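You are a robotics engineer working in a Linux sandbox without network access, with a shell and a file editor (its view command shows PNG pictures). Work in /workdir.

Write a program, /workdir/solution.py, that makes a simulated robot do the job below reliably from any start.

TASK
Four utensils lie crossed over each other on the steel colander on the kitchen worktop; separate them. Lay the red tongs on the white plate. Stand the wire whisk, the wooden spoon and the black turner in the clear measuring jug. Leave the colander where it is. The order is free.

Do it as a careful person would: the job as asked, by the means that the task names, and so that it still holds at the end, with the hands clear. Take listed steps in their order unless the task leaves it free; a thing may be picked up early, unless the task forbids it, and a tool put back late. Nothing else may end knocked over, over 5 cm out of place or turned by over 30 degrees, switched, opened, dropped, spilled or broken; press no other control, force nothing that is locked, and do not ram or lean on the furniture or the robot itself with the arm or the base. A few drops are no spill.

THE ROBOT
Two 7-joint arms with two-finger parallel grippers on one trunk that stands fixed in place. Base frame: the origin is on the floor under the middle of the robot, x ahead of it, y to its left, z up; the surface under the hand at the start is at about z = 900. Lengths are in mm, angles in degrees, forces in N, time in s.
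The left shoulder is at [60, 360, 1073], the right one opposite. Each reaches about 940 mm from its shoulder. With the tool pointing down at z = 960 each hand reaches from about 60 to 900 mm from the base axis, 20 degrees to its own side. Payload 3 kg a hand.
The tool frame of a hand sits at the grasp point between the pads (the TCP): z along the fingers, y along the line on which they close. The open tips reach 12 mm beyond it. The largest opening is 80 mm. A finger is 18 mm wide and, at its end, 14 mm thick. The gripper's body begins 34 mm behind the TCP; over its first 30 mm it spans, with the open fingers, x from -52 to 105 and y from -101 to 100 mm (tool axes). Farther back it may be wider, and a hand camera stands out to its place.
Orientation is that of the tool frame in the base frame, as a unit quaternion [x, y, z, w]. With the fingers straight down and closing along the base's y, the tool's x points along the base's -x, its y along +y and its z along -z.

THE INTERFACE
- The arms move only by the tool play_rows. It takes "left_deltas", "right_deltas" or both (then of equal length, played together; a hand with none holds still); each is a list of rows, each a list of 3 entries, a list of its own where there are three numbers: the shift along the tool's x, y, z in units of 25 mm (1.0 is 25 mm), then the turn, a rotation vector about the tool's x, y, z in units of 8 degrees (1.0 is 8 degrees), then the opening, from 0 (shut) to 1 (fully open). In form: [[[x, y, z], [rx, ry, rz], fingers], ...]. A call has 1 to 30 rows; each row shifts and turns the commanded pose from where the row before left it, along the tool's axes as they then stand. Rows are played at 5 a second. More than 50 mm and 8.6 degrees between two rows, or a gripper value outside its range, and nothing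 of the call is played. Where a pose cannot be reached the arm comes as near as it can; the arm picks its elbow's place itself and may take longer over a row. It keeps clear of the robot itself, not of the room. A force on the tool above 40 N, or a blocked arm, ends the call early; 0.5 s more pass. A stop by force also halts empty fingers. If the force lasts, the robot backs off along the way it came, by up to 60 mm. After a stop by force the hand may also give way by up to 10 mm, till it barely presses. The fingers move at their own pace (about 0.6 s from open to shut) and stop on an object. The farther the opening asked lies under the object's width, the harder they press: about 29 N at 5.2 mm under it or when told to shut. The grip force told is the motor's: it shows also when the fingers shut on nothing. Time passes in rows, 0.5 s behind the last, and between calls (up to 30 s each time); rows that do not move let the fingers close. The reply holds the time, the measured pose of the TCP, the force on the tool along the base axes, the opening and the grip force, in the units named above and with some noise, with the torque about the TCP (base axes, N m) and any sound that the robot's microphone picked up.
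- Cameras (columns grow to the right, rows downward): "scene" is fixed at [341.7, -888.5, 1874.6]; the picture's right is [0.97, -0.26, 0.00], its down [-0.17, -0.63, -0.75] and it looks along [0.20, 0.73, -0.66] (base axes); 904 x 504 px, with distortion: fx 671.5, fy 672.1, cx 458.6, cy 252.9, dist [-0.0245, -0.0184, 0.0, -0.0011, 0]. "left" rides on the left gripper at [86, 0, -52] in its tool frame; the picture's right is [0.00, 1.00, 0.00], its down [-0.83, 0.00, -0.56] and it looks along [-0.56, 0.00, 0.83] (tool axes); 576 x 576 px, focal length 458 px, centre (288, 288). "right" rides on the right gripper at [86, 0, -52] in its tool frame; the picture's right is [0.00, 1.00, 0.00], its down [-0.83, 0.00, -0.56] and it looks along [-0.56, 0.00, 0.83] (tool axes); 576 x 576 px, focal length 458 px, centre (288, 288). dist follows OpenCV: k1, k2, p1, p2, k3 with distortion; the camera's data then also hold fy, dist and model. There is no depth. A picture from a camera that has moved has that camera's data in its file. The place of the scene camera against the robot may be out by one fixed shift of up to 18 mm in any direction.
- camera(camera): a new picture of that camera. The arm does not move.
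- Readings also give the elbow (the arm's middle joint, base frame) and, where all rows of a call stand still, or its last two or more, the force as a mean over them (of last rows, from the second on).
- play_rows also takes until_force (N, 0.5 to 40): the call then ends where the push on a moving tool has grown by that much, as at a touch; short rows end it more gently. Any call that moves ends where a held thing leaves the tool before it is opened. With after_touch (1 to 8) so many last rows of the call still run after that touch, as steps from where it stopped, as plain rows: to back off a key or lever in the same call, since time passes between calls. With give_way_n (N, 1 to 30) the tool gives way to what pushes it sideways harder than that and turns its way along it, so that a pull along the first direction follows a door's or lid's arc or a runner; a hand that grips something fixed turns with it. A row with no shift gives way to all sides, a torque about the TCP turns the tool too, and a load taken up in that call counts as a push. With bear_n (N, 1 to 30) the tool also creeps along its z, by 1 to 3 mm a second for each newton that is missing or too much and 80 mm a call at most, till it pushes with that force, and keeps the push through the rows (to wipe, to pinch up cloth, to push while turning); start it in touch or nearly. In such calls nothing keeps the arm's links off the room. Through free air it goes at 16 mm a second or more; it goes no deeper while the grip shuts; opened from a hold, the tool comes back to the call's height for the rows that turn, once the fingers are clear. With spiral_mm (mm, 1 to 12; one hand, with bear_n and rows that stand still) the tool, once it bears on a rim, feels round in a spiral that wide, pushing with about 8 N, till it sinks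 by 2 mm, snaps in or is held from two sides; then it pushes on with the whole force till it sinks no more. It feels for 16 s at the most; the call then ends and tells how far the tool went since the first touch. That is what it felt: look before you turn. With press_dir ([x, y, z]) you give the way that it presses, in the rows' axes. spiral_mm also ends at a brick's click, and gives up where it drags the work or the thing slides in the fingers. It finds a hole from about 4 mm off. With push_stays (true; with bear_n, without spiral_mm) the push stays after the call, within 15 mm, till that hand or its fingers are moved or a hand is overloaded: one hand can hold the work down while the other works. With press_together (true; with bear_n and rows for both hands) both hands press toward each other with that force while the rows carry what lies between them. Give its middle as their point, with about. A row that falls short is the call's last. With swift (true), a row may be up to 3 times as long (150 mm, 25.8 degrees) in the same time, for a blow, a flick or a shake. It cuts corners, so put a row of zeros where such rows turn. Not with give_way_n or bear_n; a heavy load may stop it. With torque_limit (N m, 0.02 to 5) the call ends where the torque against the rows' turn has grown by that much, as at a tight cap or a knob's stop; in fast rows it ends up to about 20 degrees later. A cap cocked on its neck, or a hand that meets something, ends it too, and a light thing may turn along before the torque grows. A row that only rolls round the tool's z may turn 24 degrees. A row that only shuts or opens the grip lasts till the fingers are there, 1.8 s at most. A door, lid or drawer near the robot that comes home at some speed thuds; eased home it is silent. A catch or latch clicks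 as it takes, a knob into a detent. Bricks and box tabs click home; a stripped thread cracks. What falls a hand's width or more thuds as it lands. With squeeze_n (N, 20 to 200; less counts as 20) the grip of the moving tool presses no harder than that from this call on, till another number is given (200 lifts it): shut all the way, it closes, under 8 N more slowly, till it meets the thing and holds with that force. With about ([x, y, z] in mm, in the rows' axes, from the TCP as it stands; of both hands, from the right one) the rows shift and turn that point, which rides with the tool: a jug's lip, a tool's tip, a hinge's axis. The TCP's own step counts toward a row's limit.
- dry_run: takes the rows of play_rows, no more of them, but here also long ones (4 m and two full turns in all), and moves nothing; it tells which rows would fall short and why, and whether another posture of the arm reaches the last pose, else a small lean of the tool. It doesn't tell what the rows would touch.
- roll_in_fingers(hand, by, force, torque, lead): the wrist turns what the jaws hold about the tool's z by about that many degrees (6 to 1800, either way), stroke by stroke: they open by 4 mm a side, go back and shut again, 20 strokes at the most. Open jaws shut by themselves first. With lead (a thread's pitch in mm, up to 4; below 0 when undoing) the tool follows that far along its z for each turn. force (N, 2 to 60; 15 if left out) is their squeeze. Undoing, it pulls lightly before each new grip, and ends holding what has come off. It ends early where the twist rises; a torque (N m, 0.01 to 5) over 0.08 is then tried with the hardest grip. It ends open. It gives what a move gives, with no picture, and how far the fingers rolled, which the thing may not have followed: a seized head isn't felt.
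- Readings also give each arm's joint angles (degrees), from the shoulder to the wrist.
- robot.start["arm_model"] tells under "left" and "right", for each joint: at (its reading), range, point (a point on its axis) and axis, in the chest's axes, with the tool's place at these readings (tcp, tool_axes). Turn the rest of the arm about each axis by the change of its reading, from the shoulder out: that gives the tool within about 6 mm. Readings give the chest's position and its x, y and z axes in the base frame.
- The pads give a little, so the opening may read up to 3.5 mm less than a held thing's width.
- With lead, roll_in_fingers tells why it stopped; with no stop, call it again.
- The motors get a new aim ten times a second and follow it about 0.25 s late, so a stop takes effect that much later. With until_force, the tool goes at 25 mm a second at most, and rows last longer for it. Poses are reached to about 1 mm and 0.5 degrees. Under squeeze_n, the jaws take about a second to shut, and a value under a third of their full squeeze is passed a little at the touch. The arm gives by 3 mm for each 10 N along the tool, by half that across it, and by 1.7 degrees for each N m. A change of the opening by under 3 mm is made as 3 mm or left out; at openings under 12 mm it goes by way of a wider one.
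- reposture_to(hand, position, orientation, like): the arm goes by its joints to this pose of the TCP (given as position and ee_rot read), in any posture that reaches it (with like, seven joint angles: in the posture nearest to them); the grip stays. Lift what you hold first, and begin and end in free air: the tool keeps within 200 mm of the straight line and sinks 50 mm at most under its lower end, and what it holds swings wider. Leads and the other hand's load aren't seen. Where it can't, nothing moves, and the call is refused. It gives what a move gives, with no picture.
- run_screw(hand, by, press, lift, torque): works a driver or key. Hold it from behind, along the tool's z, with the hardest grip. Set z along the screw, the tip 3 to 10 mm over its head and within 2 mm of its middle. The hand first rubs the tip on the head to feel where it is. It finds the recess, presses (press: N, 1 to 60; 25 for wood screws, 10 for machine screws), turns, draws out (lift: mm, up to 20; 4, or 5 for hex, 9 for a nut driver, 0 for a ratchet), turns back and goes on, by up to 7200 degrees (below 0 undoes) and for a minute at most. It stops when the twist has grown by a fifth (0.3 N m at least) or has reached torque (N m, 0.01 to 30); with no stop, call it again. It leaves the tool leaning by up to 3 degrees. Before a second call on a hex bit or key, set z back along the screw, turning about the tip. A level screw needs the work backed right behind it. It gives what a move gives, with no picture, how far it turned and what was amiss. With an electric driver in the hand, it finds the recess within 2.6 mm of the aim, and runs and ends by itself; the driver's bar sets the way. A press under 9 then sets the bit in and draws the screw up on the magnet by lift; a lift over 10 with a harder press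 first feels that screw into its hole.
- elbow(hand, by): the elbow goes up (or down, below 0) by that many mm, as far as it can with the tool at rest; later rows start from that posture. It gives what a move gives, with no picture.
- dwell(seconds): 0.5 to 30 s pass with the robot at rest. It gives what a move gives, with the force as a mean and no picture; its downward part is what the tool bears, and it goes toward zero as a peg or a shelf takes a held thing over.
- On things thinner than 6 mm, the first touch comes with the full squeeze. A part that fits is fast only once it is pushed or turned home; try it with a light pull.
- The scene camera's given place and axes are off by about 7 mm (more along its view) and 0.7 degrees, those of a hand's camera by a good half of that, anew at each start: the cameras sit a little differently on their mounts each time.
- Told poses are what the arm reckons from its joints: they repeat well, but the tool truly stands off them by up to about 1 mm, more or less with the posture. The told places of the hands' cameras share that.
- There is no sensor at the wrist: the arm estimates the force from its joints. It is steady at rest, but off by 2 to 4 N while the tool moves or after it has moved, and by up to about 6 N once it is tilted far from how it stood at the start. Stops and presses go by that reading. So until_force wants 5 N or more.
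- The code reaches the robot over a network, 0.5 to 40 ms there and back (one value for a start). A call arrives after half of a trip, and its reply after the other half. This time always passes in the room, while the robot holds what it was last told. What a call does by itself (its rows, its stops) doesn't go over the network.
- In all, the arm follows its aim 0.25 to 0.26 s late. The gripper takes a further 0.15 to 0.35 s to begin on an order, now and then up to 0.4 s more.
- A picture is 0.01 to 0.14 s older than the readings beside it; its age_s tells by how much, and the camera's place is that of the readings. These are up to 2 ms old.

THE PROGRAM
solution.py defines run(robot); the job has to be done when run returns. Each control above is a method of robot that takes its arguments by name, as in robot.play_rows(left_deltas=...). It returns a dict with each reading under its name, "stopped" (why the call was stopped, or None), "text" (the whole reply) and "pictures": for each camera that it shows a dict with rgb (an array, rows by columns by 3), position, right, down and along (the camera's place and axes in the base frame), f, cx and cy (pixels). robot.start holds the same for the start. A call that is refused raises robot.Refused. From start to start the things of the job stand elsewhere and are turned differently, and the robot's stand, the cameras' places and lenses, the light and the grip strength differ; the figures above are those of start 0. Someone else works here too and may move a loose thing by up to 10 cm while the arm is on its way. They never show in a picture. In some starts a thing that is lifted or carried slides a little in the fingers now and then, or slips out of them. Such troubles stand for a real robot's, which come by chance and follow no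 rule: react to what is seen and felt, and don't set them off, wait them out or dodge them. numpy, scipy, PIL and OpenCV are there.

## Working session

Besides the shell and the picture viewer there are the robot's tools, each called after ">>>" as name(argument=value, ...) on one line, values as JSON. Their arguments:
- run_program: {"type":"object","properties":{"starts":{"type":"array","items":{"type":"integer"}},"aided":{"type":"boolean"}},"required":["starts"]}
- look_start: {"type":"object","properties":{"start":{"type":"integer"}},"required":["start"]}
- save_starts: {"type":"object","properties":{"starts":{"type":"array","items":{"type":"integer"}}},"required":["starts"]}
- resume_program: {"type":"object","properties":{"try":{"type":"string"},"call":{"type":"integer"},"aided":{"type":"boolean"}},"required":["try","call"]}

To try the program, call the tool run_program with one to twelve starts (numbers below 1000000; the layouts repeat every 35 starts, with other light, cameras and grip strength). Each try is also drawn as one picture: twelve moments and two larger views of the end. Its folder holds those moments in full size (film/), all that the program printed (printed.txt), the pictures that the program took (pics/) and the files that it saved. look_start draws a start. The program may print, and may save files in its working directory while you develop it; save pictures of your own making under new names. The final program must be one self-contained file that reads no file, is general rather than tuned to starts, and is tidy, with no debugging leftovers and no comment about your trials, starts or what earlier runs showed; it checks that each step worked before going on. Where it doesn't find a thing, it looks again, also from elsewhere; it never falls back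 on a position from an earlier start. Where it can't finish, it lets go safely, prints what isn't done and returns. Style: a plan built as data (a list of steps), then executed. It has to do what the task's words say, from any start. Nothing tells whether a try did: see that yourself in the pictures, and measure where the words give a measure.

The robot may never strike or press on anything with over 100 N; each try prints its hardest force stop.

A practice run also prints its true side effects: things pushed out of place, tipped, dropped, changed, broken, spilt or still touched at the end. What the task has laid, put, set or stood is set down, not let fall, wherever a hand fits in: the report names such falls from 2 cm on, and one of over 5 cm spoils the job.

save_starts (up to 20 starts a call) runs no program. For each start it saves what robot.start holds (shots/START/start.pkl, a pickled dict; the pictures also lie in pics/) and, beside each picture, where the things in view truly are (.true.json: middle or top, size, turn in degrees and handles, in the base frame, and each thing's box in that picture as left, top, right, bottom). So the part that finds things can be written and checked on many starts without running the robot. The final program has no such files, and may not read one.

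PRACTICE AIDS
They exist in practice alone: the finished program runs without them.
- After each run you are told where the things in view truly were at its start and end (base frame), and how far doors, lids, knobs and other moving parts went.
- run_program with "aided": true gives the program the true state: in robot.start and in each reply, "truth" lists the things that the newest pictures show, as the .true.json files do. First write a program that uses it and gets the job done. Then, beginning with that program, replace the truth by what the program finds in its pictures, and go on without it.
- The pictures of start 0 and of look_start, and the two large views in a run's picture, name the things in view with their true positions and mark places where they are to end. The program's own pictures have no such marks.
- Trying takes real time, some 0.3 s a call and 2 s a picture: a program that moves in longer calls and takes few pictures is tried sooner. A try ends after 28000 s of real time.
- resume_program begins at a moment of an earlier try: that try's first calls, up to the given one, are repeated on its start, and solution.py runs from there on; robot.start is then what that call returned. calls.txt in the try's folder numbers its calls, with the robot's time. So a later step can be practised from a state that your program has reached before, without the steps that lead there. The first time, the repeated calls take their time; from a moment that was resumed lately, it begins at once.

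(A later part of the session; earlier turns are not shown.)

```bash
cd /workdir && cat src/p8_job.py
```

```text
# ---------------------------------------------------------------------------------- the job

GOALS = {"tongs": "plate", "whisk": "jug", "spoon": "jug", "turner": "jug"}
TOUCH = 10.0                # force at which a move near things is given up
SWAY = 0.2                  # by how much the far end of a held utensil may swing, for each mm of its length
SLIGHT = 14.0               # a change that moves the hand up to this far is made up for without planning anew
RINGS = {"colander": [(165, 1035)], "plate": [(145, 925)], "jug": [(55, 900), (95, 1045), (120, 1150)]}
SEARCH_SPOTS = [(-440, -450), (-440, -150), (-150, -150), (-150, -450), (-420, -800), (-170, -800)]     # kitchen frame


def slope_liking(best):
    """The cost of looking down at another slope than the best."""
    return lambda sights: ((np.degrees(np.arcsin(-sights[:, 2])) - best) / 25) ** 2


def rings(centre, sizes):
    """Points on level circles (radius, height) round a centre."""
    return centre + np.concatenate([radius * heading(np.arange(0, 360, 45.0)) + height * UP for radius, height in sizes])


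def stray(tool, planned):
    """The farthest that any part of the hand stands from where it was to be."""
    balls = hand_balls(40)[:, :3]
    return np.linalg.norm(apply(tool, balls) - apply(planned, balls), axis=1).max()


class Job:
    """The actions that a plan is made of.  Each raises Trouble if it did not work."""

    def __init__(self, robot):
        self.rig = Rig(robot)
        self.layout = Layout()
        self.eyes = Eyes(self.rig, self.layout)
        self.rng = np.random.default_rng(0)
        self.route = None           # how the present utensil is to be moved
        self.held = None            # its name, while it is in a hand
        self.way_back = None        # a hand that is in among the things, and the pose to which it can draw back
        self.in_doubt = True        # whether everything has to be looked at before work goes on
        self.failures = Counter()
        self.detours = Counter()    # how often each utensil was laid down for a new grasp

    # ------------------------------------------------------------------ moving

    def holds(self, hand):
        return self.held is not None and hand == self.route.place.hand

    def load(self, hand):
        """Balls round the hand and what it holds, in the tool frame."""
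        if self.holds(hand):
            grasp = self.route.place.grasp
            return np.concatenate([hand_balls(grasp.width), held_balls(self.held, grasp)])
        return hand_balls(self.rig.asked[hand])

    def body(self, hand):
        return np.concatenate([self.rig.body(hand), placed(self.load(hand), self.rig.tool(hand)) + [0, 0, 0, 10]])

    def path(self, hand, goal, berth):
        load, weight = self.load(hand), None
        if self.holds(hand):
            weight = on_axis(self.route.place.grasp.in_hand, UTENSILS[self.held].balance)
            load[:, 3] += SWAY * np.maximum(np.linalg.norm(load[:, :3], axis=1) - 110, 0)
        obstacles = surroundings(self.layout, extra=[self.body(OTHER[hand]) + [0, 0, 0, berth]])
        return safe_path(self.rig.arms[hand], self.rig.joints(hand), goal, obstacles, load, self.rng, weight)

    def travel(self, hand, goals):
        """Go to the first of these postures to which there is a way; gives whether there was one."""
        for berth in (0, 30, 60):
            path = next(filter(None, (self.path(hand, goal, berth) for goal in goals[:4])), None)
            if path is None:
                break
            try:
                self.check_move(hand, self.rig.swing(hand, path, 35 - berth / 3))
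                return True
            except self.rig.robot.Refused:
                continue
        return False

    def enter(self, visit):
        if not self.travel(visit.hand, [visit.entry]):
            raise Trouble(f"no way for the {visit.hand} arm")
        self.way_back = visit.hand, self.rig.tool(visit.hand)

    def glide(self, hand, target, **options):
        self.check_move(hand, self.rig.glide(hand, target, **options))

    def check_move(self, hand, stopped):
        if self.holds(hand) and self.rig.width(hand) < 3:
            name, self.held = self.held, None
            self.way_back = self.way_back and (hand, backed(self.rig.tool(hand), APPROACH))
            raise Trouble(f"the {name} slipped out of the fingers")
        if stopped:
            raise Trouble(f"the {hand} arm was stopped: {stopped}")

    def release(self):
        hand, grasp = self.route.place.hand, self.route.place.grasp
        self.layout.things[self.held], self.held = self.rig.tool(hand) @ grasp.in_hand, None
        self.rig.fingers(hand, grasp.opening)
        self.way_back = None
        self.glide(hand, backed(self.rig.tool(hand), APPROACH), speed=40)

    # ------------------------------------------------------------------ looking

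    def place_of(self, name):
        if name not in self.layout.things:
            raise Trouble(f"the {name} is not in sight")
        return self.layout.things[name]

    def outline(self, vessel):
        """Points that span a vessel and what lies on it or stands in it."""
        return rings(self.place_of(vessel)[:3, 3], RINGS[vessel])

    def nearer_hand(self, points):
        return min(HANDS, key=lambda hand: np.linalg.norm(self.rig.arms[hand].shoulder - points.mean(0)))

    def watch(self, hand, points, liking, keep_out=()):
        """Bring the hand's camera to where it shows the points, clear of the balls keep_out; gives whether it got there."""
        if self.rig.asked[hand] < 80 and surroundings(self.layout).gap_at(self.rig.tool(hand), finger_balls(80)) > 8:
            self.rig.fingers(hand, 80)
        others = [self.body(OTHER[hand]), *keep_out]
        blockers = np.concatenate(keep_out or others) - [0, 0, 0, 25]
        if "colander" in self.layout.things:
            blockers = np.concatenate([blockers, placed(COLANDER_BULK, self.layout.things["colander"])])
        obstacles = surroundings(self.layout, extra=[balls + [0, 0, 0, 25] for balls in others])
        return self.travel(hand, look_postures(self.rig.arms[hand], self.rig.mounts[hand], points, blockers, liking,
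                                               obstacles, self.rig.joints(hand)))

    def second_opinion(self, hand, points):
        """Look at the points from another side than the other hand does."""
        other = unit(points.mean(0) - self.rig.camera(OTHER[hand])[:3, 3])
        self.watch(hand, points, lambda sights: slope_liking(55)(sights) + 4 * shortfall(angle_between(sights, other), 70))

    def post_observer(self, name):
        """Let the idle hand watch what is left of the route, out of the other's way."""
        pick, place, places = self.route.pick, self.route.place, self.route.places
        arm, held = self.rig.arms[place.hand], held_balls(name, place.grasp)
        keep_out = [self.rig.body(place.hand, joints) for joints in (place.entry, place.exit)]
        keep_out.append(placed(held, arm.tool(place.entry)) * [1, 1, 1, 0] + [0, 0, 0, 25])
        length, lying = UTENSILS[name].length, place.tool @ place.grasp.in_hand
        points = [on_axis(lying, 0, 70, 140), on_axis(shifted(lying, places.rise * UP), 0, 70, 140, length)]
        if not self.held:
            keep_out.append(self.rig.body(pick.hand, pick.entry))
            points.append(on_axis(self.place_of(name), 0, length / 2, length))

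        def liking(sights):
            return slope_liking(48)(sights) + 3 * shortfall(np.abs(sights @ place.tool[:3, 1]), 0.7) * (places.where == "jug")

        if not self.watch(OTHER[place.hand], np.concatenate(points), liking, keep_out):
            raise Trouble(f"the {OTHER[place.hand]} arm cannot make way")

    def look_around(self, names):
        """Look from elsewhere for as long as any of these things is missing."""
        for spot in apply(self.layout.kitchen, np.column_stack([SEARCH_SPOTS, np.zeros(len(SEARCH_SPOTS))])):
            if all(name in self.layout.things for name in names):
                return
            points = rings(spot, [(170, TOP)])
            hand = self.nearer_hand(points)
            self.watch(hand, points, slope_liking(65))
            self.eyes.add_views([hand, "scene"])
            self.eyes.update(names)

    def find_kitchen(self):
        """Find the worktop; if need be, the hands turn where they are to show more."""
        starts = {hand: self.rig.tool(hand) for hand in HANDS}
        for twist in (0, 30, -30):
            if twist:
                for hand in HANDS:
                    self.glide(hand, starts[hand] @ pose(rotation=turn("z", twist)), until_force=TOUCH)
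                self.eyes.add_views()
            if self.eyes.find_kitchen():
                return
        raise Trouble("the worktop is not in sight")

    # ------------------------------------------------------------------ actions

    def back_off(self):
        """Draw a hand that is in among the things back the way it came."""
        if self.way_back:
            (hand, tool), self.way_back = self.way_back, None
            if not self.held:
                self.rig.fingers(hand, self.route.place.grasp.opening)
            self.glide(hand, tool, until_force=2 * TOUCH)

    def survey(self):
        """Find everything: the vessels from afar, then the utensils from close by."""
        self.eyes.renew_views()
        if self.layout.kitchen is None:
            self.find_kitchen()
        self.eyes.update(VESSELS)
        self.look_around(VESSELS)
        hand = self.nearer_hand(self.outline("jug"))
        self.watch(hand, self.outline("jug")[:16], slope_liking(70))
        self.watch(OTHER[hand], self.outline("colander"), slope_liking(55))
        self.eyes.add_views(HANDS)
        self.second_opinion(hand, self.outline("colander"))
        self.eyes.add_views([hand])
        self.eyes.update(thorough=True)
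        self.eyes.adjust()
        self.look_around([name for name in LOOKING_ORDER if not self.failures[name] > 2])
        self.in_doubt = False

    def goal_places(self, name):
        for vessel in VESSELS:
            self.place_of(vessel)
        later = [other for other in self.left_to_do() if other != name and other in self.layout.things]
        return goal_places(name, self.layout, self.rig.arms, later)

    def choose_route(self, name):
        """Choose a grasp and a place: at the goal if a grasp serves for that, else on a spare spot."""
        self.place_of(name)
        routes = transfers(self.rig.arms, name, self.layout, self.goal_places(name), may_regrasp=not self.detours[name])
        if not routes:
            self.failures[name] += 1
            raise Change(f"no hand can take the {name} now")
        self.route = routes[0]

    def choose_place(self, name):
        """Choose anew where to set the held utensil down: at its goal if the grasp allows, else on a spare spot."""
        hand, grasp = self.route.place.hand, self.route.place.grasp
        choices = [self.goal_places(name), spare_places(name, self.layout, self.rig.arms.values())]
        for places in choices[::-1] if self.failures[name] > 1 + 2 * self.detours[name] else choices:
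            visits = place_options(self.rig.arms[hand], name, grasp, places, surroundings(self.layout), self.rig.joints(hand))
            if visits:
                self.route = replace(self.route, place=visits[0], places=places)
                return self.post_observer(name)
        raise Trouble(f"no place for the {name} as it is held")

    def take(self, name):
        pick = self.route.pick
        hand, planned = pick.hand, self.place_of(name)
        self.post_observer(name)
        self.rig.fingers(hand, pick.grasp.opening)
        self.enter(pick)
        self.eyes.look()
        tool = realigned(planned, self.place_of(name)) @ inverse(pick.grasp.in_hand)
        room = grasping_gap(tool[None], [pick.grasp], name == "tongs", surroundings(self.layout, (name,)))[0]
        if stray(tool, pick.tool) > SLIGHT or room < -1:
            self.way_back = None
            raise Change(f"the {name} does not lie as it seemed to")
        self.glide(hand, backed(tool, APPROACH - 12))
        self.glide(hand, tool, until_force=TOUCH)
        self.rig.fingers(hand, 0)
        if self.rig.width(hand) < 3:
            raise Trouble(f"the fingers shut on nothing at the {name}")
        self.held = name
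        del self.layout.things[name]
        self.glide(hand, shifted(tool, (pick.leave - pick.tool)[:3, 3]), speed=40)
        self.way_back = None
        self.glide(hand, headroom(self.rig.arms[hand], self.rig.joints(hand),
                                  surroundings(self.layout, extra=[self.body(OTHER[hand])]), self.load(hand)))

    def drift(self):
        """How far the vessel for which the route is bound has moved since the route was chosen."""
        places = self.route.places
        return self.place_of(places.where)[:3, 3] - places.centre if places.where in VESSELS else np.zeros(3)

    def aim(self, name):
        """Look at the held utensil and its goal: the tool pose at which to let go, or None if much has changed."""
        place, places = self.route.place, self.route.places
        self.eyes.look(held=name)
        in_hand = self.eyes.find_in_hand(place.hand, name, place.grasp.in_hand)
        in_hand = place.grasp.in_hand if in_hand is None else realigned(place.grasp.in_hand, in_hand)
        at = shifted(place.tool @ place.grasp.in_hand, self.drift())
        way_down = shifted(np.tile(at, (6, 1, 1)), np.outer(np.linspace(0, places.rise, 6), UP))
        room = surroundings(self.layout, (places.where,)).gap_at(way_down[1:], UTENSILS[name].balls).min()
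        if stray(at @ inverse(in_hand), place.tool) <= SLIGHT and room > -3:
            return at @ inverse(in_hand)
        place.grasp = replace(place.grasp, in_hand=in_hand)
        return None

    def line_up(self, name):
        """Bring the held utensil part of the way down onto its place; gives the tool pose at which to let go."""
        hand = self.route.place.hand
        if np.linalg.norm(self.drift()) > SLIGHT / 2:
            self.choose_place(name)
        for _ in range(6):
            rise = self.route.places.rise * UP
            self.enter(self.route.place)
            tool = self.aim(name)
            if tool is not None:
                self.way_back = hand, shifted(tool, rise)
                self.glide(hand, shifted(tool, rise))
                self.glide(hand, shifted(tool, 0.6 * rise), until_force=TOUCH)
                tool = self.aim(name)
            if tool is not None:
                return tool
            self.back_off()
            self.choose_place(name)
        raise Trouble(f"the {name} could not be lined up")

    def put(self, name):
        tool = self.line_up(name)
        hand, places = self.route.place.hand, self.route.places
        self.glide(hand, shifted(tool, 0.5 * places.rise * UP), until_force=TOUCH)
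        stopped = self.rig.glide(hand, tool, until_force=TOUCH)
        self.check_move(hand, stopped if stray(self.rig.tool(hand), tool) > SLIGHT else None)
        self.release()
        self.layout.things[name] = shifted(self.route.place.tool @ self.route.place.grasp.in_hand, self.drift())
        if places.where == "jug":
            jug = self.place_of("jug")
            self.layout.things[name] = settled(name, jug, lean_way(jug, self.layout.things[name]))
        self.detours[name] += places.where not in VESSELS
        self.eyes.look()

    def inspect(self, name):
        """Look from close by at the utensil that was set down, and see whether it is at its goal."""
        place, where = self.route.place, self.route.places.where
        self.second_opinion(place.hand, self.outline(where) if where in VESSELS else on_axis(
            place.tool @ place.grasp.in_hand, -40, UTENSILS[name].length + 40))
        self.eyes.look()
        if name not in self.eyes.seen or (where in VESSELS and not self.is_done(name)):
            raise Trouble(f"the {name} is not seen at the {where}")
        if where not in VESSELS:
            raise Change(f"the {name} was laid down for a new grasp")

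    def let_go(self):
        """If nothing better can be done with a held utensil: lower it till it touches something, and open."""
        if self.held:
            hand = self.route.place.hand
            self.rig.glide(hand, shifted(self.rig.tool(hand), (TOP - self.rig.tool(hand)[2, 3]) * UP), until_force=TOUCH)
            self.release()

    def withdraw(self):
        """Take any hand that is still close to something away from it."""
        for hand in HANDS if "colander" in self.layout.things else ():
            if full_gap(self.rig.arms[hand], self.rig.joints(hand), surroundings(self.layout), self.load(hand)) < 20:
                self.watch(hand, self.outline("colander"), slope_liking(60))

    # ------------------------------------------------------------------ the state of the job

    def is_done(self, name):
        at, vessel = self.layout.things.get(name), self.layout.things.get(GOALS[name])
        if at is None or vessel is None:
            return False
        end, middle = on_axis(at, 0, UTENSILS[name].length / 2) - vessel[:3, 3]
        if GOALS[name] == "plate":
            return np.hypot(*middle[:2]) < 0.55 * PLATE_RADIUS and middle[2] < PLATE_RIM + 35
        return np.hypot(*end[:2]) < JUG_MOUTH and end[2] < JUG_FLOOR + 45 and angle_between(at[:3, 0], UP) < 45

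    def left_to_do(self):
        return [name for name in GOALS if not self.is_done(name)]

    def lies_under(self, name, other):
        """Whether lifting the one utensil would lift the other."""
        things = self.layout.things
        if name == other or name not in things or other not in things:
            return False
        own, others = (placed(UTENSILS[n].balls, things[n]) for n in (name, other))
        above, below = ((ball_gap(own[:, :3] + height * UP, others) - own[:, 3]).min() for height in (18, -18))
        return above < min(0, below)


# ---------------------------------------------------------------------------------- the plan

ROUNDS = 30                 # how often a plan may be made
PATIENCE = 5                # how often one utensil, or the survey, may fail


@dataclass
class Step:
    action: str             # a method of Job
    name: str = None        # the utensil that it deals with


ENDING = [Step("back_off"), Step("let_go"), Step("withdraw")]


def build_plan(job):
    """The steps still to do.  Utensils that lie on top come first; those that gave trouble wait."""
    if job.held:
        steps = [Step("back_off")] + [Step(action, job.held) for action in ("choose_place", "put", "inspect")]
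        return steps if job.failures[job.held] <= PATIENCE else ENDING
    if job.in_doubt:
        return [Step("back_off"), Step("survey")] if job.failures[None] < PATIENCE else []
    given_up = [name for name in job.left_to_do() if job.failures[name] >= PATIENCE]
    waiting = [name for name in job.left_to_do() if not any(name == other or job.lies_under(name, other) for other in given_up)]
    plan = []
    while waiting:
        name = min(waiting, key=lambda n: (any(job.lies_under(n, other) for other in waiting), job.failures[n]))
        waiting.remove(name)
        plan += [Step(action, name) for action in ("choose_route", "take", "put", "inspect")]
    return plan


def execute(job, plan):
    """Do the steps in order, till one does not work."""
    for step in plan:
        try:
            getattr(job, step.action)(*filter(None, [step.name]))
        except Change as change:
            print(f"Planning anew: {change}.")
            return
        except (Trouble, job.rig.robot.Refused) as trouble:
            print(f"Trouble in {step.action}: {trouble}.")
            job.failures[step.name] += 1
            job.in_doubt = True
            return


def run(robot):
    job = Job(robot)
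    for _ in range(ROUNDS):
        plan = build_plan(job)
        if not plan:
            break
        execute(job, plan)
    for step in ENDING:
        execute(job, [step])
    left = job.left_to_do()
    print("Not done: " + ", ".join(f"{name} to the {GOALS[name]}" for name in left) if left else "All four utensils are in place.")
```

```bash
cd /workdir && cat dev/spy.py dev/replay.py dev/summ.py dev/cases.py dev/ov.py dev/data.py
```

```text
import sys, time, pickle, json, copy
exec(open('/workdir/dev/truth.py').read())
np.set_printoptions(precision=0, suppress=True, linewidth=170)
SHORT = {**NAMES, 'colander': 'colander', 'measuring jug': 'jug', 'dinner plate': 'plate'}
LOG = open('log.txt', 'w')
def log(*a): print(*a, file=LOG, flush=True)
def tl(r):
    t = r.get('truth') or []
    return {x['name']: x for x in (t if isinstance(t, list) else t['things']) if x['name'] in SHORT}
def desc(v):
    g = inverse(v.grasp.in_hand); z = g[:3, 2]
    return f"{v.hand[0]}{g[0,3]:.0f}p{np.degrees(np.arcsin(z[0])):.0f}r{np.degrees(np.arctan2(z[1],-z[2])):.0f}:{v.cost:.1f}"

class Spy:
    """Wraps the robot: logs calls and what the truth says has moved."""
    def __init__(self, robot):
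        self._r, self.start, self.Refused = robot, robot.start, robot.Refused
        self.T, self.shown, self.n, self.job, self.now, self.inhand = tl(robot.start), {}, 0, None, robot.start, None
        self.shown = dict(self.T)
    def __getattr__(self, name):
        def call(**kw):
            self.n += 1
            try: r = getattr(self._r, name)(**kw)
            except self.Refused as e:
                log(f'  #{self.n} REFUSED', e, kw.get('hand'), np.array(kw.get('like', [])), *[np.array(self.now[h + '_joint angles']) for h in HANDS]); raise
            if 'left_position' in r: self.now = r
            if r.get('stopped'): log(f'  #{self.n} STOPPED', r['stopped'])
            if 'microphone' in r['text'] or 'sound' in r['text']: log(f'  #{self.n} SOUND', [l for l in r['text'].split('\n') if 'sound' in l or 'microphone' in l])
            self.fresh = tl(r); self.T.update(self.fresh)
            held = self.job and self.job.held
            for k, t in self.fresh.items():
                if SHORT[k] == held:
                    h = self.job.route.place.hand
                    tool = pose(self.now[h + '_position'], Rotation.from_quat(self.now[h + '_ee_rot']).as_matrix())
                    p = apply(inverse(tool), np.array([t['handles'][0], t['centre']]))
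                    if self.inhand is None or np.abs(p - self.inhand).max() > 3:
                        log(f'  #{self.n} t{self.now["time"]:.0f} inhand {held}', p.ravel(), 'w', self.now[h + '_grip_width']); self.inhand = p
                    self.shown[k] = t
                elif k not in self.shown or np.abs(np.subtract(t['centre'], self.shown[k]['centre'])).max() > 2.5:
                    log(f'  #{self.n} t{self.now["time"]:.0f} {name} moved {SHORT[k]}', self.shown.get(k, {}).get('centre'), '->', t['centre'], 'z', t['foot_top_z'], 'yaw', t['yaw'],
                        'tcp', *[np.array(self.now[h + '_position']) for h in HANDS]); self.shown[k] = t
            if not held: self.inhand = None
            return r
        return call


EVENTS, FOUND, NPIC = [], {}, [0]
def shape_name(shape): return next((n for n, s in SHAPES.items() if s is shape), 'tongs' if shape is SHUT_TONGS else 'pads')
_find, _view, _add = Match.find, View.__init__, Eyes.add_views
def find(self, *a, **k):
    f = _find(self, *a, **k); FOUND.setdefault(shape_name(self.shape), []).append(f); return f
Match.find = find
def add_views(self, cameras=CAMERAS):
    _add(self, cameras)
    for v in self.views[-len(cameras):]: v.index = NPIC[0]; NPIC[0] += 1
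Eyes.add_views = add_views
def err(n, at, tr):
    if n in VESSELS:
        dy = (np.degrees(np.arctan2(*(inverse(tr) @ at)[[1, 0], 0])) + 90) % (360 if n == 'jug' else 180) - 90
        return np.linalg.norm((at - tr)[:3, 3]), 0 if n == 'plate' else dy
    L = UTENSILS[n].length; o = {'tongs': 6, 'whisk': 4}.get(n, 0)
    return tuple(np.linalg.norm(on_axis(at, 0, L) - on_axis(tr, o, L + o), axis=1))
def spy_eyes(method):
    inner = getattr(Eyes, method)
    def outer(self, *a, **k):
        spy = self.rig.robot; FOUND.clear(); before = dict(self.layout.things); t0 = time.process_time()
        out = inner(self, *a, **k)
        est = dict(self.layout.things); truth = fill(Layout(), spy.T, pose, turn).things
        if method == 'find_in_hand' and out is not None: est[a[1]] = self.rig.tool(a[0]) @ out
        EVENTS.append(dict(method=method, args=a, kw=k, call=spy.n, before=before, est=est, truth=truth, kitchen=self.layout.kitchen, mounts=dict(self.rig.mounts), seen=set(self.seen),
                           found={n: [(f.at, f.score, f.shown, f.quality) for f in F] for n, F in FOUND.items()}, held=spy.job and spy.job.held,
                           views=[(v.name, v.index, v.camera, v.robot) for v in self.views], now={k: v for k, v in self.rig.now.items() if k not in ('pictures', 'truth', 'arm_model')}))
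        row = []
        for n in (a[1],) if method == 'find_in_hand' else LOOKING_ORDER:
            if n in FOUND or method == 'adjust':
                e = '' if n not in truth or n not in est else ' e%.0f,%.0f' % err(n, est[n], truth[n])
                m = moved_by(n, before[n], est[n]) if n in before and n in est else 0
                row.append(n[:2] + (' NONE' if n not in est else e) + (f' m{m:.0f}' if m > 4 else '') + ' q' + '>'.join(f'{f.quality*100:.0f}/{f.shown:.1f}' for f in FOUND.get(n, [])))
        if method == 'find_in_hand' and out is not None: row.append('shift %s' % (on_axis(out, 0, UTENSILS[a[1]].length) - on_axis(a[2], 0, UTENSILS[a[1]].length)).ravel())
        log(f'    E{len(EVENTS)-1} {method[:3]} v{len(self.views)} t{time.process_time()-t0:.0f}', '|'.join(row))
        return out
    setattr(Eyes, method, outer)
for m in ('update', 'adjust', 'find_in_hand'): spy_eyes(m)
def moved_by(name, old, new):
    stations = (0, UTENSILS[name].length) if name in UTENSILS else (0,)
    return np.linalg.norm(on_axis(new, *stations) - on_axis(old, *stations), axis=1).max()
def spy_job(name):
    inner = getattr(Job, name)
    def outer(self, *a, **k):
        spy = self.rig.robot; spy.job = self; t0 = time.process_time()
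        log(f'#{spy.n} t{spy.now["time"]:.0f} {name}', *a)
        STATES.append(dict(step=name, args=a, call=spy.n, layout=copy.deepcopy(self.layout), route=copy.deepcopy(self.route and replace(self.route, places=replace(self.route.places, poses=None, cost=None))),
                           now={k: v for k, v in self.rig.now.items() if k not in ('pictures', 'truth', 'arm_model')}, mounts=dict(self.rig.mounts), held=self.held))
        try: return inner(self, *a, **k)
        except Trouble as e: log('  TROUBLE' if type(e) is Trouble else '  CHANGE', e); raise
        finally:
            if name in ('choose_route', 'choose_place') and self.route: log('  route', desc(self.route.pick), self.route.places.where, f'{self.route.place.cost:.1f} cpu {time.process_time()-t0:.0f}')
            if name == 'take': log('  width', self.rig.width(self.route.pick.hand), 'of', self.route.pick.grasp.width)
    setattr(Job, name, outer)
STATES = []
for m in ('survey', 'choose_route', 'take', 'put', 'inspect', 'choose_place'): spy_job(m)
plain_run = run
def run(robot):
    pickle.dump({k: v for k, v in robot.start.items()}, open('start.pkl', 'wb'))
    t0 = time.time()
    try: plain_run(Spy(robot))
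    finally:
        log('real', round(time.time() - t0), 'cpu', round(time.process_time()))
        def plain(x):
            if hasattr(x, '__dataclass_fields__'): return {'_type': type(x).__name__, **{k: plain(v) for k, v in vars(x).items()}}
            return {k: plain(v) for k, v in x.items()} if type(x) is dict else [plain(v) for v in x] if type(x) is list else x
        for e in EVENTS: e['args'] = [list(a) if isinstance(a, dict) else a for a in e['args']]
        pickle.dump(plain(dict(events=EVENTS, states=STATES)), open('trace.pkl', 'wb'))
import sys,time;sys.path.insert(0,'/workdir/dev')
from data import *
import lib
from lib import *
from truth import true_kitchen
np.set_printoptions(precision=1,suppress=True,linewidth=200)
REF=pickle.load(open('/workdir/dev/refmounts.pkl','rb'))
class Fake:
    def __init__(s,d): s.start=start(d);s.d=d
    def at(s,i): s.P=pictures(s.d,i)
    def camera(s,camera): return {'pictures':{camera:s.P[camera]}}
FOUND={}
_find=Match.find
def find(self,*a,**k):
    f=_find(self,*a,**k);n=next((n for n,s in SHAPES.items() if s is self.shape),'tongs' if self.shape is SHUT_TONGS else 'pads');FOUND.setdefault(n,[]).append(f);return f
Match.find=find
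def err(n,at,tr):
    if n in VESSELS:
        dy=(np.degrees(np.arctan2(*(inverse(tr)@at)[[1,0],0]))+90)%(360 if n=='jug' else 180)-90
        return np.linalg.norm((at-tr)[:3,3]),0 if n=='plate' else dy
    L=UTENSILS[n].length;o={'tongs':6,'whisk':4}.get(n,0)
    return tuple(np.linalg.norm(on_axis(at,0,L)-on_axis(tr,o,L+o),axis=1))
def tilt(d,rig): return ' '.join(str(np.degrees(Rotation.from_matrix((inverse(REF[d][h])@rig.mounts[h])[:3,:3]).as_rotvec())) for h in HANDS) if d in REF else ''
def replay(d,upto=99):
    R=records(d);rob=Fake(d);rig=Rig(rob);lay=Layout();t0=time.process_time();eyes=Eyes(rig,lay);rob.at(0);eyes.renew_views();eyes.find_kitchen();log=[]
    def kit():
        k=inverse(true_kitchen(R[0]['s'],pose,turn))@lay.kitchen;return f"kitchen {k[:2,3]} {np.degrees(k[1,0]):.1f} tilt {tilt(d,rig)}"
    out=[f"{d} {kit()} q{FOUND['kitchen'][-1].quality:.2f}"];heldname=None
    for i,r in enumerate(R[:upto]):
        rob.at(i);was=rig.now;rig.now=r['now'];t0=time.process_time();FOUND.clear()
        if r['held']: heldname=r['held'][1];lay.things.pop(heldname,None)
        elif heldname:
            if heldname in r['before']: lay.things[heldname]=r['before'][heldname]
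            heldname=None
        before=dict(lay.things)
        if i==0: eyes.update(VESSELS)
        elif i==1: eyes.add_views(HANDS)
        elif i==2:
            eyes.add_views([h for h in HANDS if np.abs(np.subtract(was[h+'_position'],rig.now[h+'_position'])).max()>3]);eyes.update();eyes.adjust();out[0]+=' -> '+kit()
        else: eyes.look(heldname)
        est=dict(lay.things)
        if r['held']:
            h=eyes.find_in_hand(*r['held'])
            if h is not None: est[heldname]=rig.tool(r['held'][0])@h
        row=[];E={}
        for n in LOOKING_ORDER:
            tr=r['truth'].get(n);e=E[n]=err(n,est[n],tr) if n in est and tr is not None else None
            row.append(f"{n[:2].upper() if n==heldname else n[:2]} "+(f'{e[0]:.0f},{e[1]:.0f}' if e else 'NONE')+' q'+'>'.join(f'{x.quality*100:.0f}/{x.shown:.1f}' for x in FOUND.get(n,[])))
        log.append(dict(est=est,before=before,found=dict(FOUND),mounts=dict(rig.mounts),kitchen=lay.kitchen,t=time.process_time()-t0,err=E,held=heldname,step=r['step'],seen=set(eyes.seen)))
        out.append(f"{i:2d} {r['step'][:3]} t{time.process_time()-t0:2.0f} "+' | '.join(row))
    pickle.dump(log,open(f'/tmp/rp_{d}.pkl','wb'));open(f'/tmp/rp_{d}.txt','w').write('\n'.join(out)+'\n');return out
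if __name__=='__main__':
    cv2.setNumThreads(1)
    from multiprocessing import Pool
    ds=[d for d in RUNS if len(sys.argv)<3 or d.split('start')[1] in sys.argv[2:]]
    with Pool(2) as p: p.starmap(replay,[(d,int(sys.argv[1])) for d in ds],1)
import sys;sys.path.insert(0,'/workdir/dev')
from data import *
from lib import *
np.set_printoptions(precision=0,suppress=True,linewidth=200)
Ls={d:pickle.load(open(f'/tmp/rp_{d}.pkl','rb')) for d in RUNS}
print('time',{d[9:]:round(sum(e['t'] for e in L)) for d,L in Ls.items()})
for n in LOOKING_ORDER:
  for held in (False,True):
    rows=[(d,i,e) for d,L in Ls.items() for i,e in enumerate(L) if i>1 and (e['held']==n)==held]
    if not rows: continue
    E=np.array([np.abs(e['err'][n]) for d,i,e in rows if e['err'][n]]);Q=np.array([e['found'][n][0].quality for d,i,e in rows if n in e['found'] and e['found'][n][0].shown>.6])
    print(n,'HELD' if held else '',len(rows),'err50/90/max',np.percentile(E,[50,90,100],axis=0).T.ravel(),'q 1/5/50',np.percentile(Q*100,[1,5,50]),'wide',sum(len(e['found'].get(n,[]))>1 for d,i,e in rows))
    lim={'whisk':(16,42),'tongs':(16,40 if held else 16)}.get(n,(7,10) if n in VESSELS else (12,12))
    bad=[f"{d[9:]}.{i}{e['step'][0]}:"+(f"{e['err'][n][0]:.0f},{e['err'][n][1]:.0f}" if e['err'][n] else 'NONE') for d,i,e in rows if not e['err'][n] or (np.abs(e['err'][n])>lim).any()]
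    print('   ',len(bad),' '.join(bad[:40]))
# cases.py name:start.look ...  -> three views each, estimate (green) and truth (magenta)
import sys;sys.path.insert(0,'/workdir/dev')
from ov import *
ims=[]
for a in sys.argv[1:]:
    n,r=a.split(':');s,i=r.split('.');i=int(i);d=next(d for d in RUNS if d[9:]==s);L=pickle.load(open(f'/tmp/rp_{d}.pkl','rb'));e=L[i];R=records(d)[i]
    print(a,e['step'],'held',e['held'],' > '.join(f'q{f.quality*100:.0f} s{f.score*100:.0f}/{f.shown:.1f}' for f in e['found'].get(n,[])))
    P=pictures(d,i);sh=SHUT_TONGS if e['held']==n=='tongs' else SHAPES[n];tr=R['truth'][n];row_=[]
    for c in CAMERAS:
        v=View(c,P[c],e['mounts'][c] if c=='scene' else toolof(R['now'],c)@e['mounts'][c]);k=2 if c=='scene' else 320/576
        im=draw(v,sh,tr,None,k,(255,0,255),False)
        if n in e['est']: draw(v,sh,e['est'][n],im,k,(0,255,0),False)
        if c=='scene':
            z=v.project(apply(inverse(v.camera)@tr,sh.middle[None]))[0][0]*2;im=np.pad(im,((160,160),(160,160),(0,0)));im=im[int(z.imag):int(z.imag)+320,int(z.real):int(z.real)+320].copy()
        cv2.putText(im,a,(3,14),0,.5,(0,0,255));ims.append(im)
cv2.imwrite('/workdir/v/ov.png',mont(ims,6))
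# overlay of replay estimates: ov.py run look cam[:x0,y0,x1,y1] ... 
import sys;sys.path.insert(0,'/workdir/dev')
from cal import *
COL={'kitchen':(255,255,0),'colander':(0,255,255),'plate':(255,0,0),'jug':(255,128,0),'spoon':(0,255,0),'turner':(0,128,255),'tongs':(255,255,0),'whisk':(255,0,255)}
def overlay(d,i,cam,crop=None,size=600,names=None,L=None,things=None):
    r=records(d)[i];L=L or pickle.load(open(f'/tmp/rp_{d}.pkl','rb'));e=L[i]
    v=View(cam,pictures(d,i)[cam],e['mounts'][cam] if cam=='scene' else toolof(r['now'],cam)@e['mounts'][cam])
    k=size/(crop[2]-crop[0]) if crop else size/v.rgb.shape[1]
    im=cv2.resize(v.rgb[...,::-1],None,fx=k,fy=k,interpolation=cv2.INTER_CUBIC)
    for n,at in things or {**e['est'],'kitchen':e['kitchen']}.items():
        if names and n not in names: continue
        draw(v,SHUT_TONGS if r['held'] and r['held'][1]==n=='tongs' else SHAPES[n],at,im,k,COL[n],False)
    if crop: im=im[int(crop[1]*k):int(crop[3]*k),int(crop[0]*k):int(crop[2]*k)]
    return im
def row(ims):
    h=max(i.shape[0] for i in ims);return np.hstack([np.pad(i,((0,h-i.shape[0]),(0,4),(0,0))) for i in ims])
if __name__=='__main__':
    d=sys.argv[1];ims=[]
    for a in sys.argv[2:]:
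        i,cam,*c=a.split(':');ims.append(overlay(d,int(i),cam,c and list(map(int,c[0].split(','))),900 if cam=='scene' and not c else 600))
    cv2.imwrite('/workdir/v/ov.png',row(ims))
import sys,glob,pickle,json,cv2,numpy as np
sys.path.insert(0,'/workdir');sys.path.insert(0,'/workdir/dev')
from cam import loadpic
RUNS=sorted(d.split('/')[-1] for d in glob.glob('/workdir/runs/00[67]_*'))
def files(d): return sorted(glob.glob(f'/workdir/runs/{d}/pics/*.png'),key=lambda f:int(f.split('/')[-1].split('_')[0]))
def records(d): return pickle.load(open(f'/workdir/runs/{d}/looks.pkl','rb'))
def start(d): return pickle.load(open(f'/workdir/runs/{d}/start.pkl','rb'))
def shot(s): return pickle.load(open(f'/workdir/shots/{s}/start.pkl','rb'))
def pictures(d,i):
    F=files(d)[3+3*i:6+3*i]
    return {f.split('_')[-1][:-4]:loadpic(f) for f in F}
```

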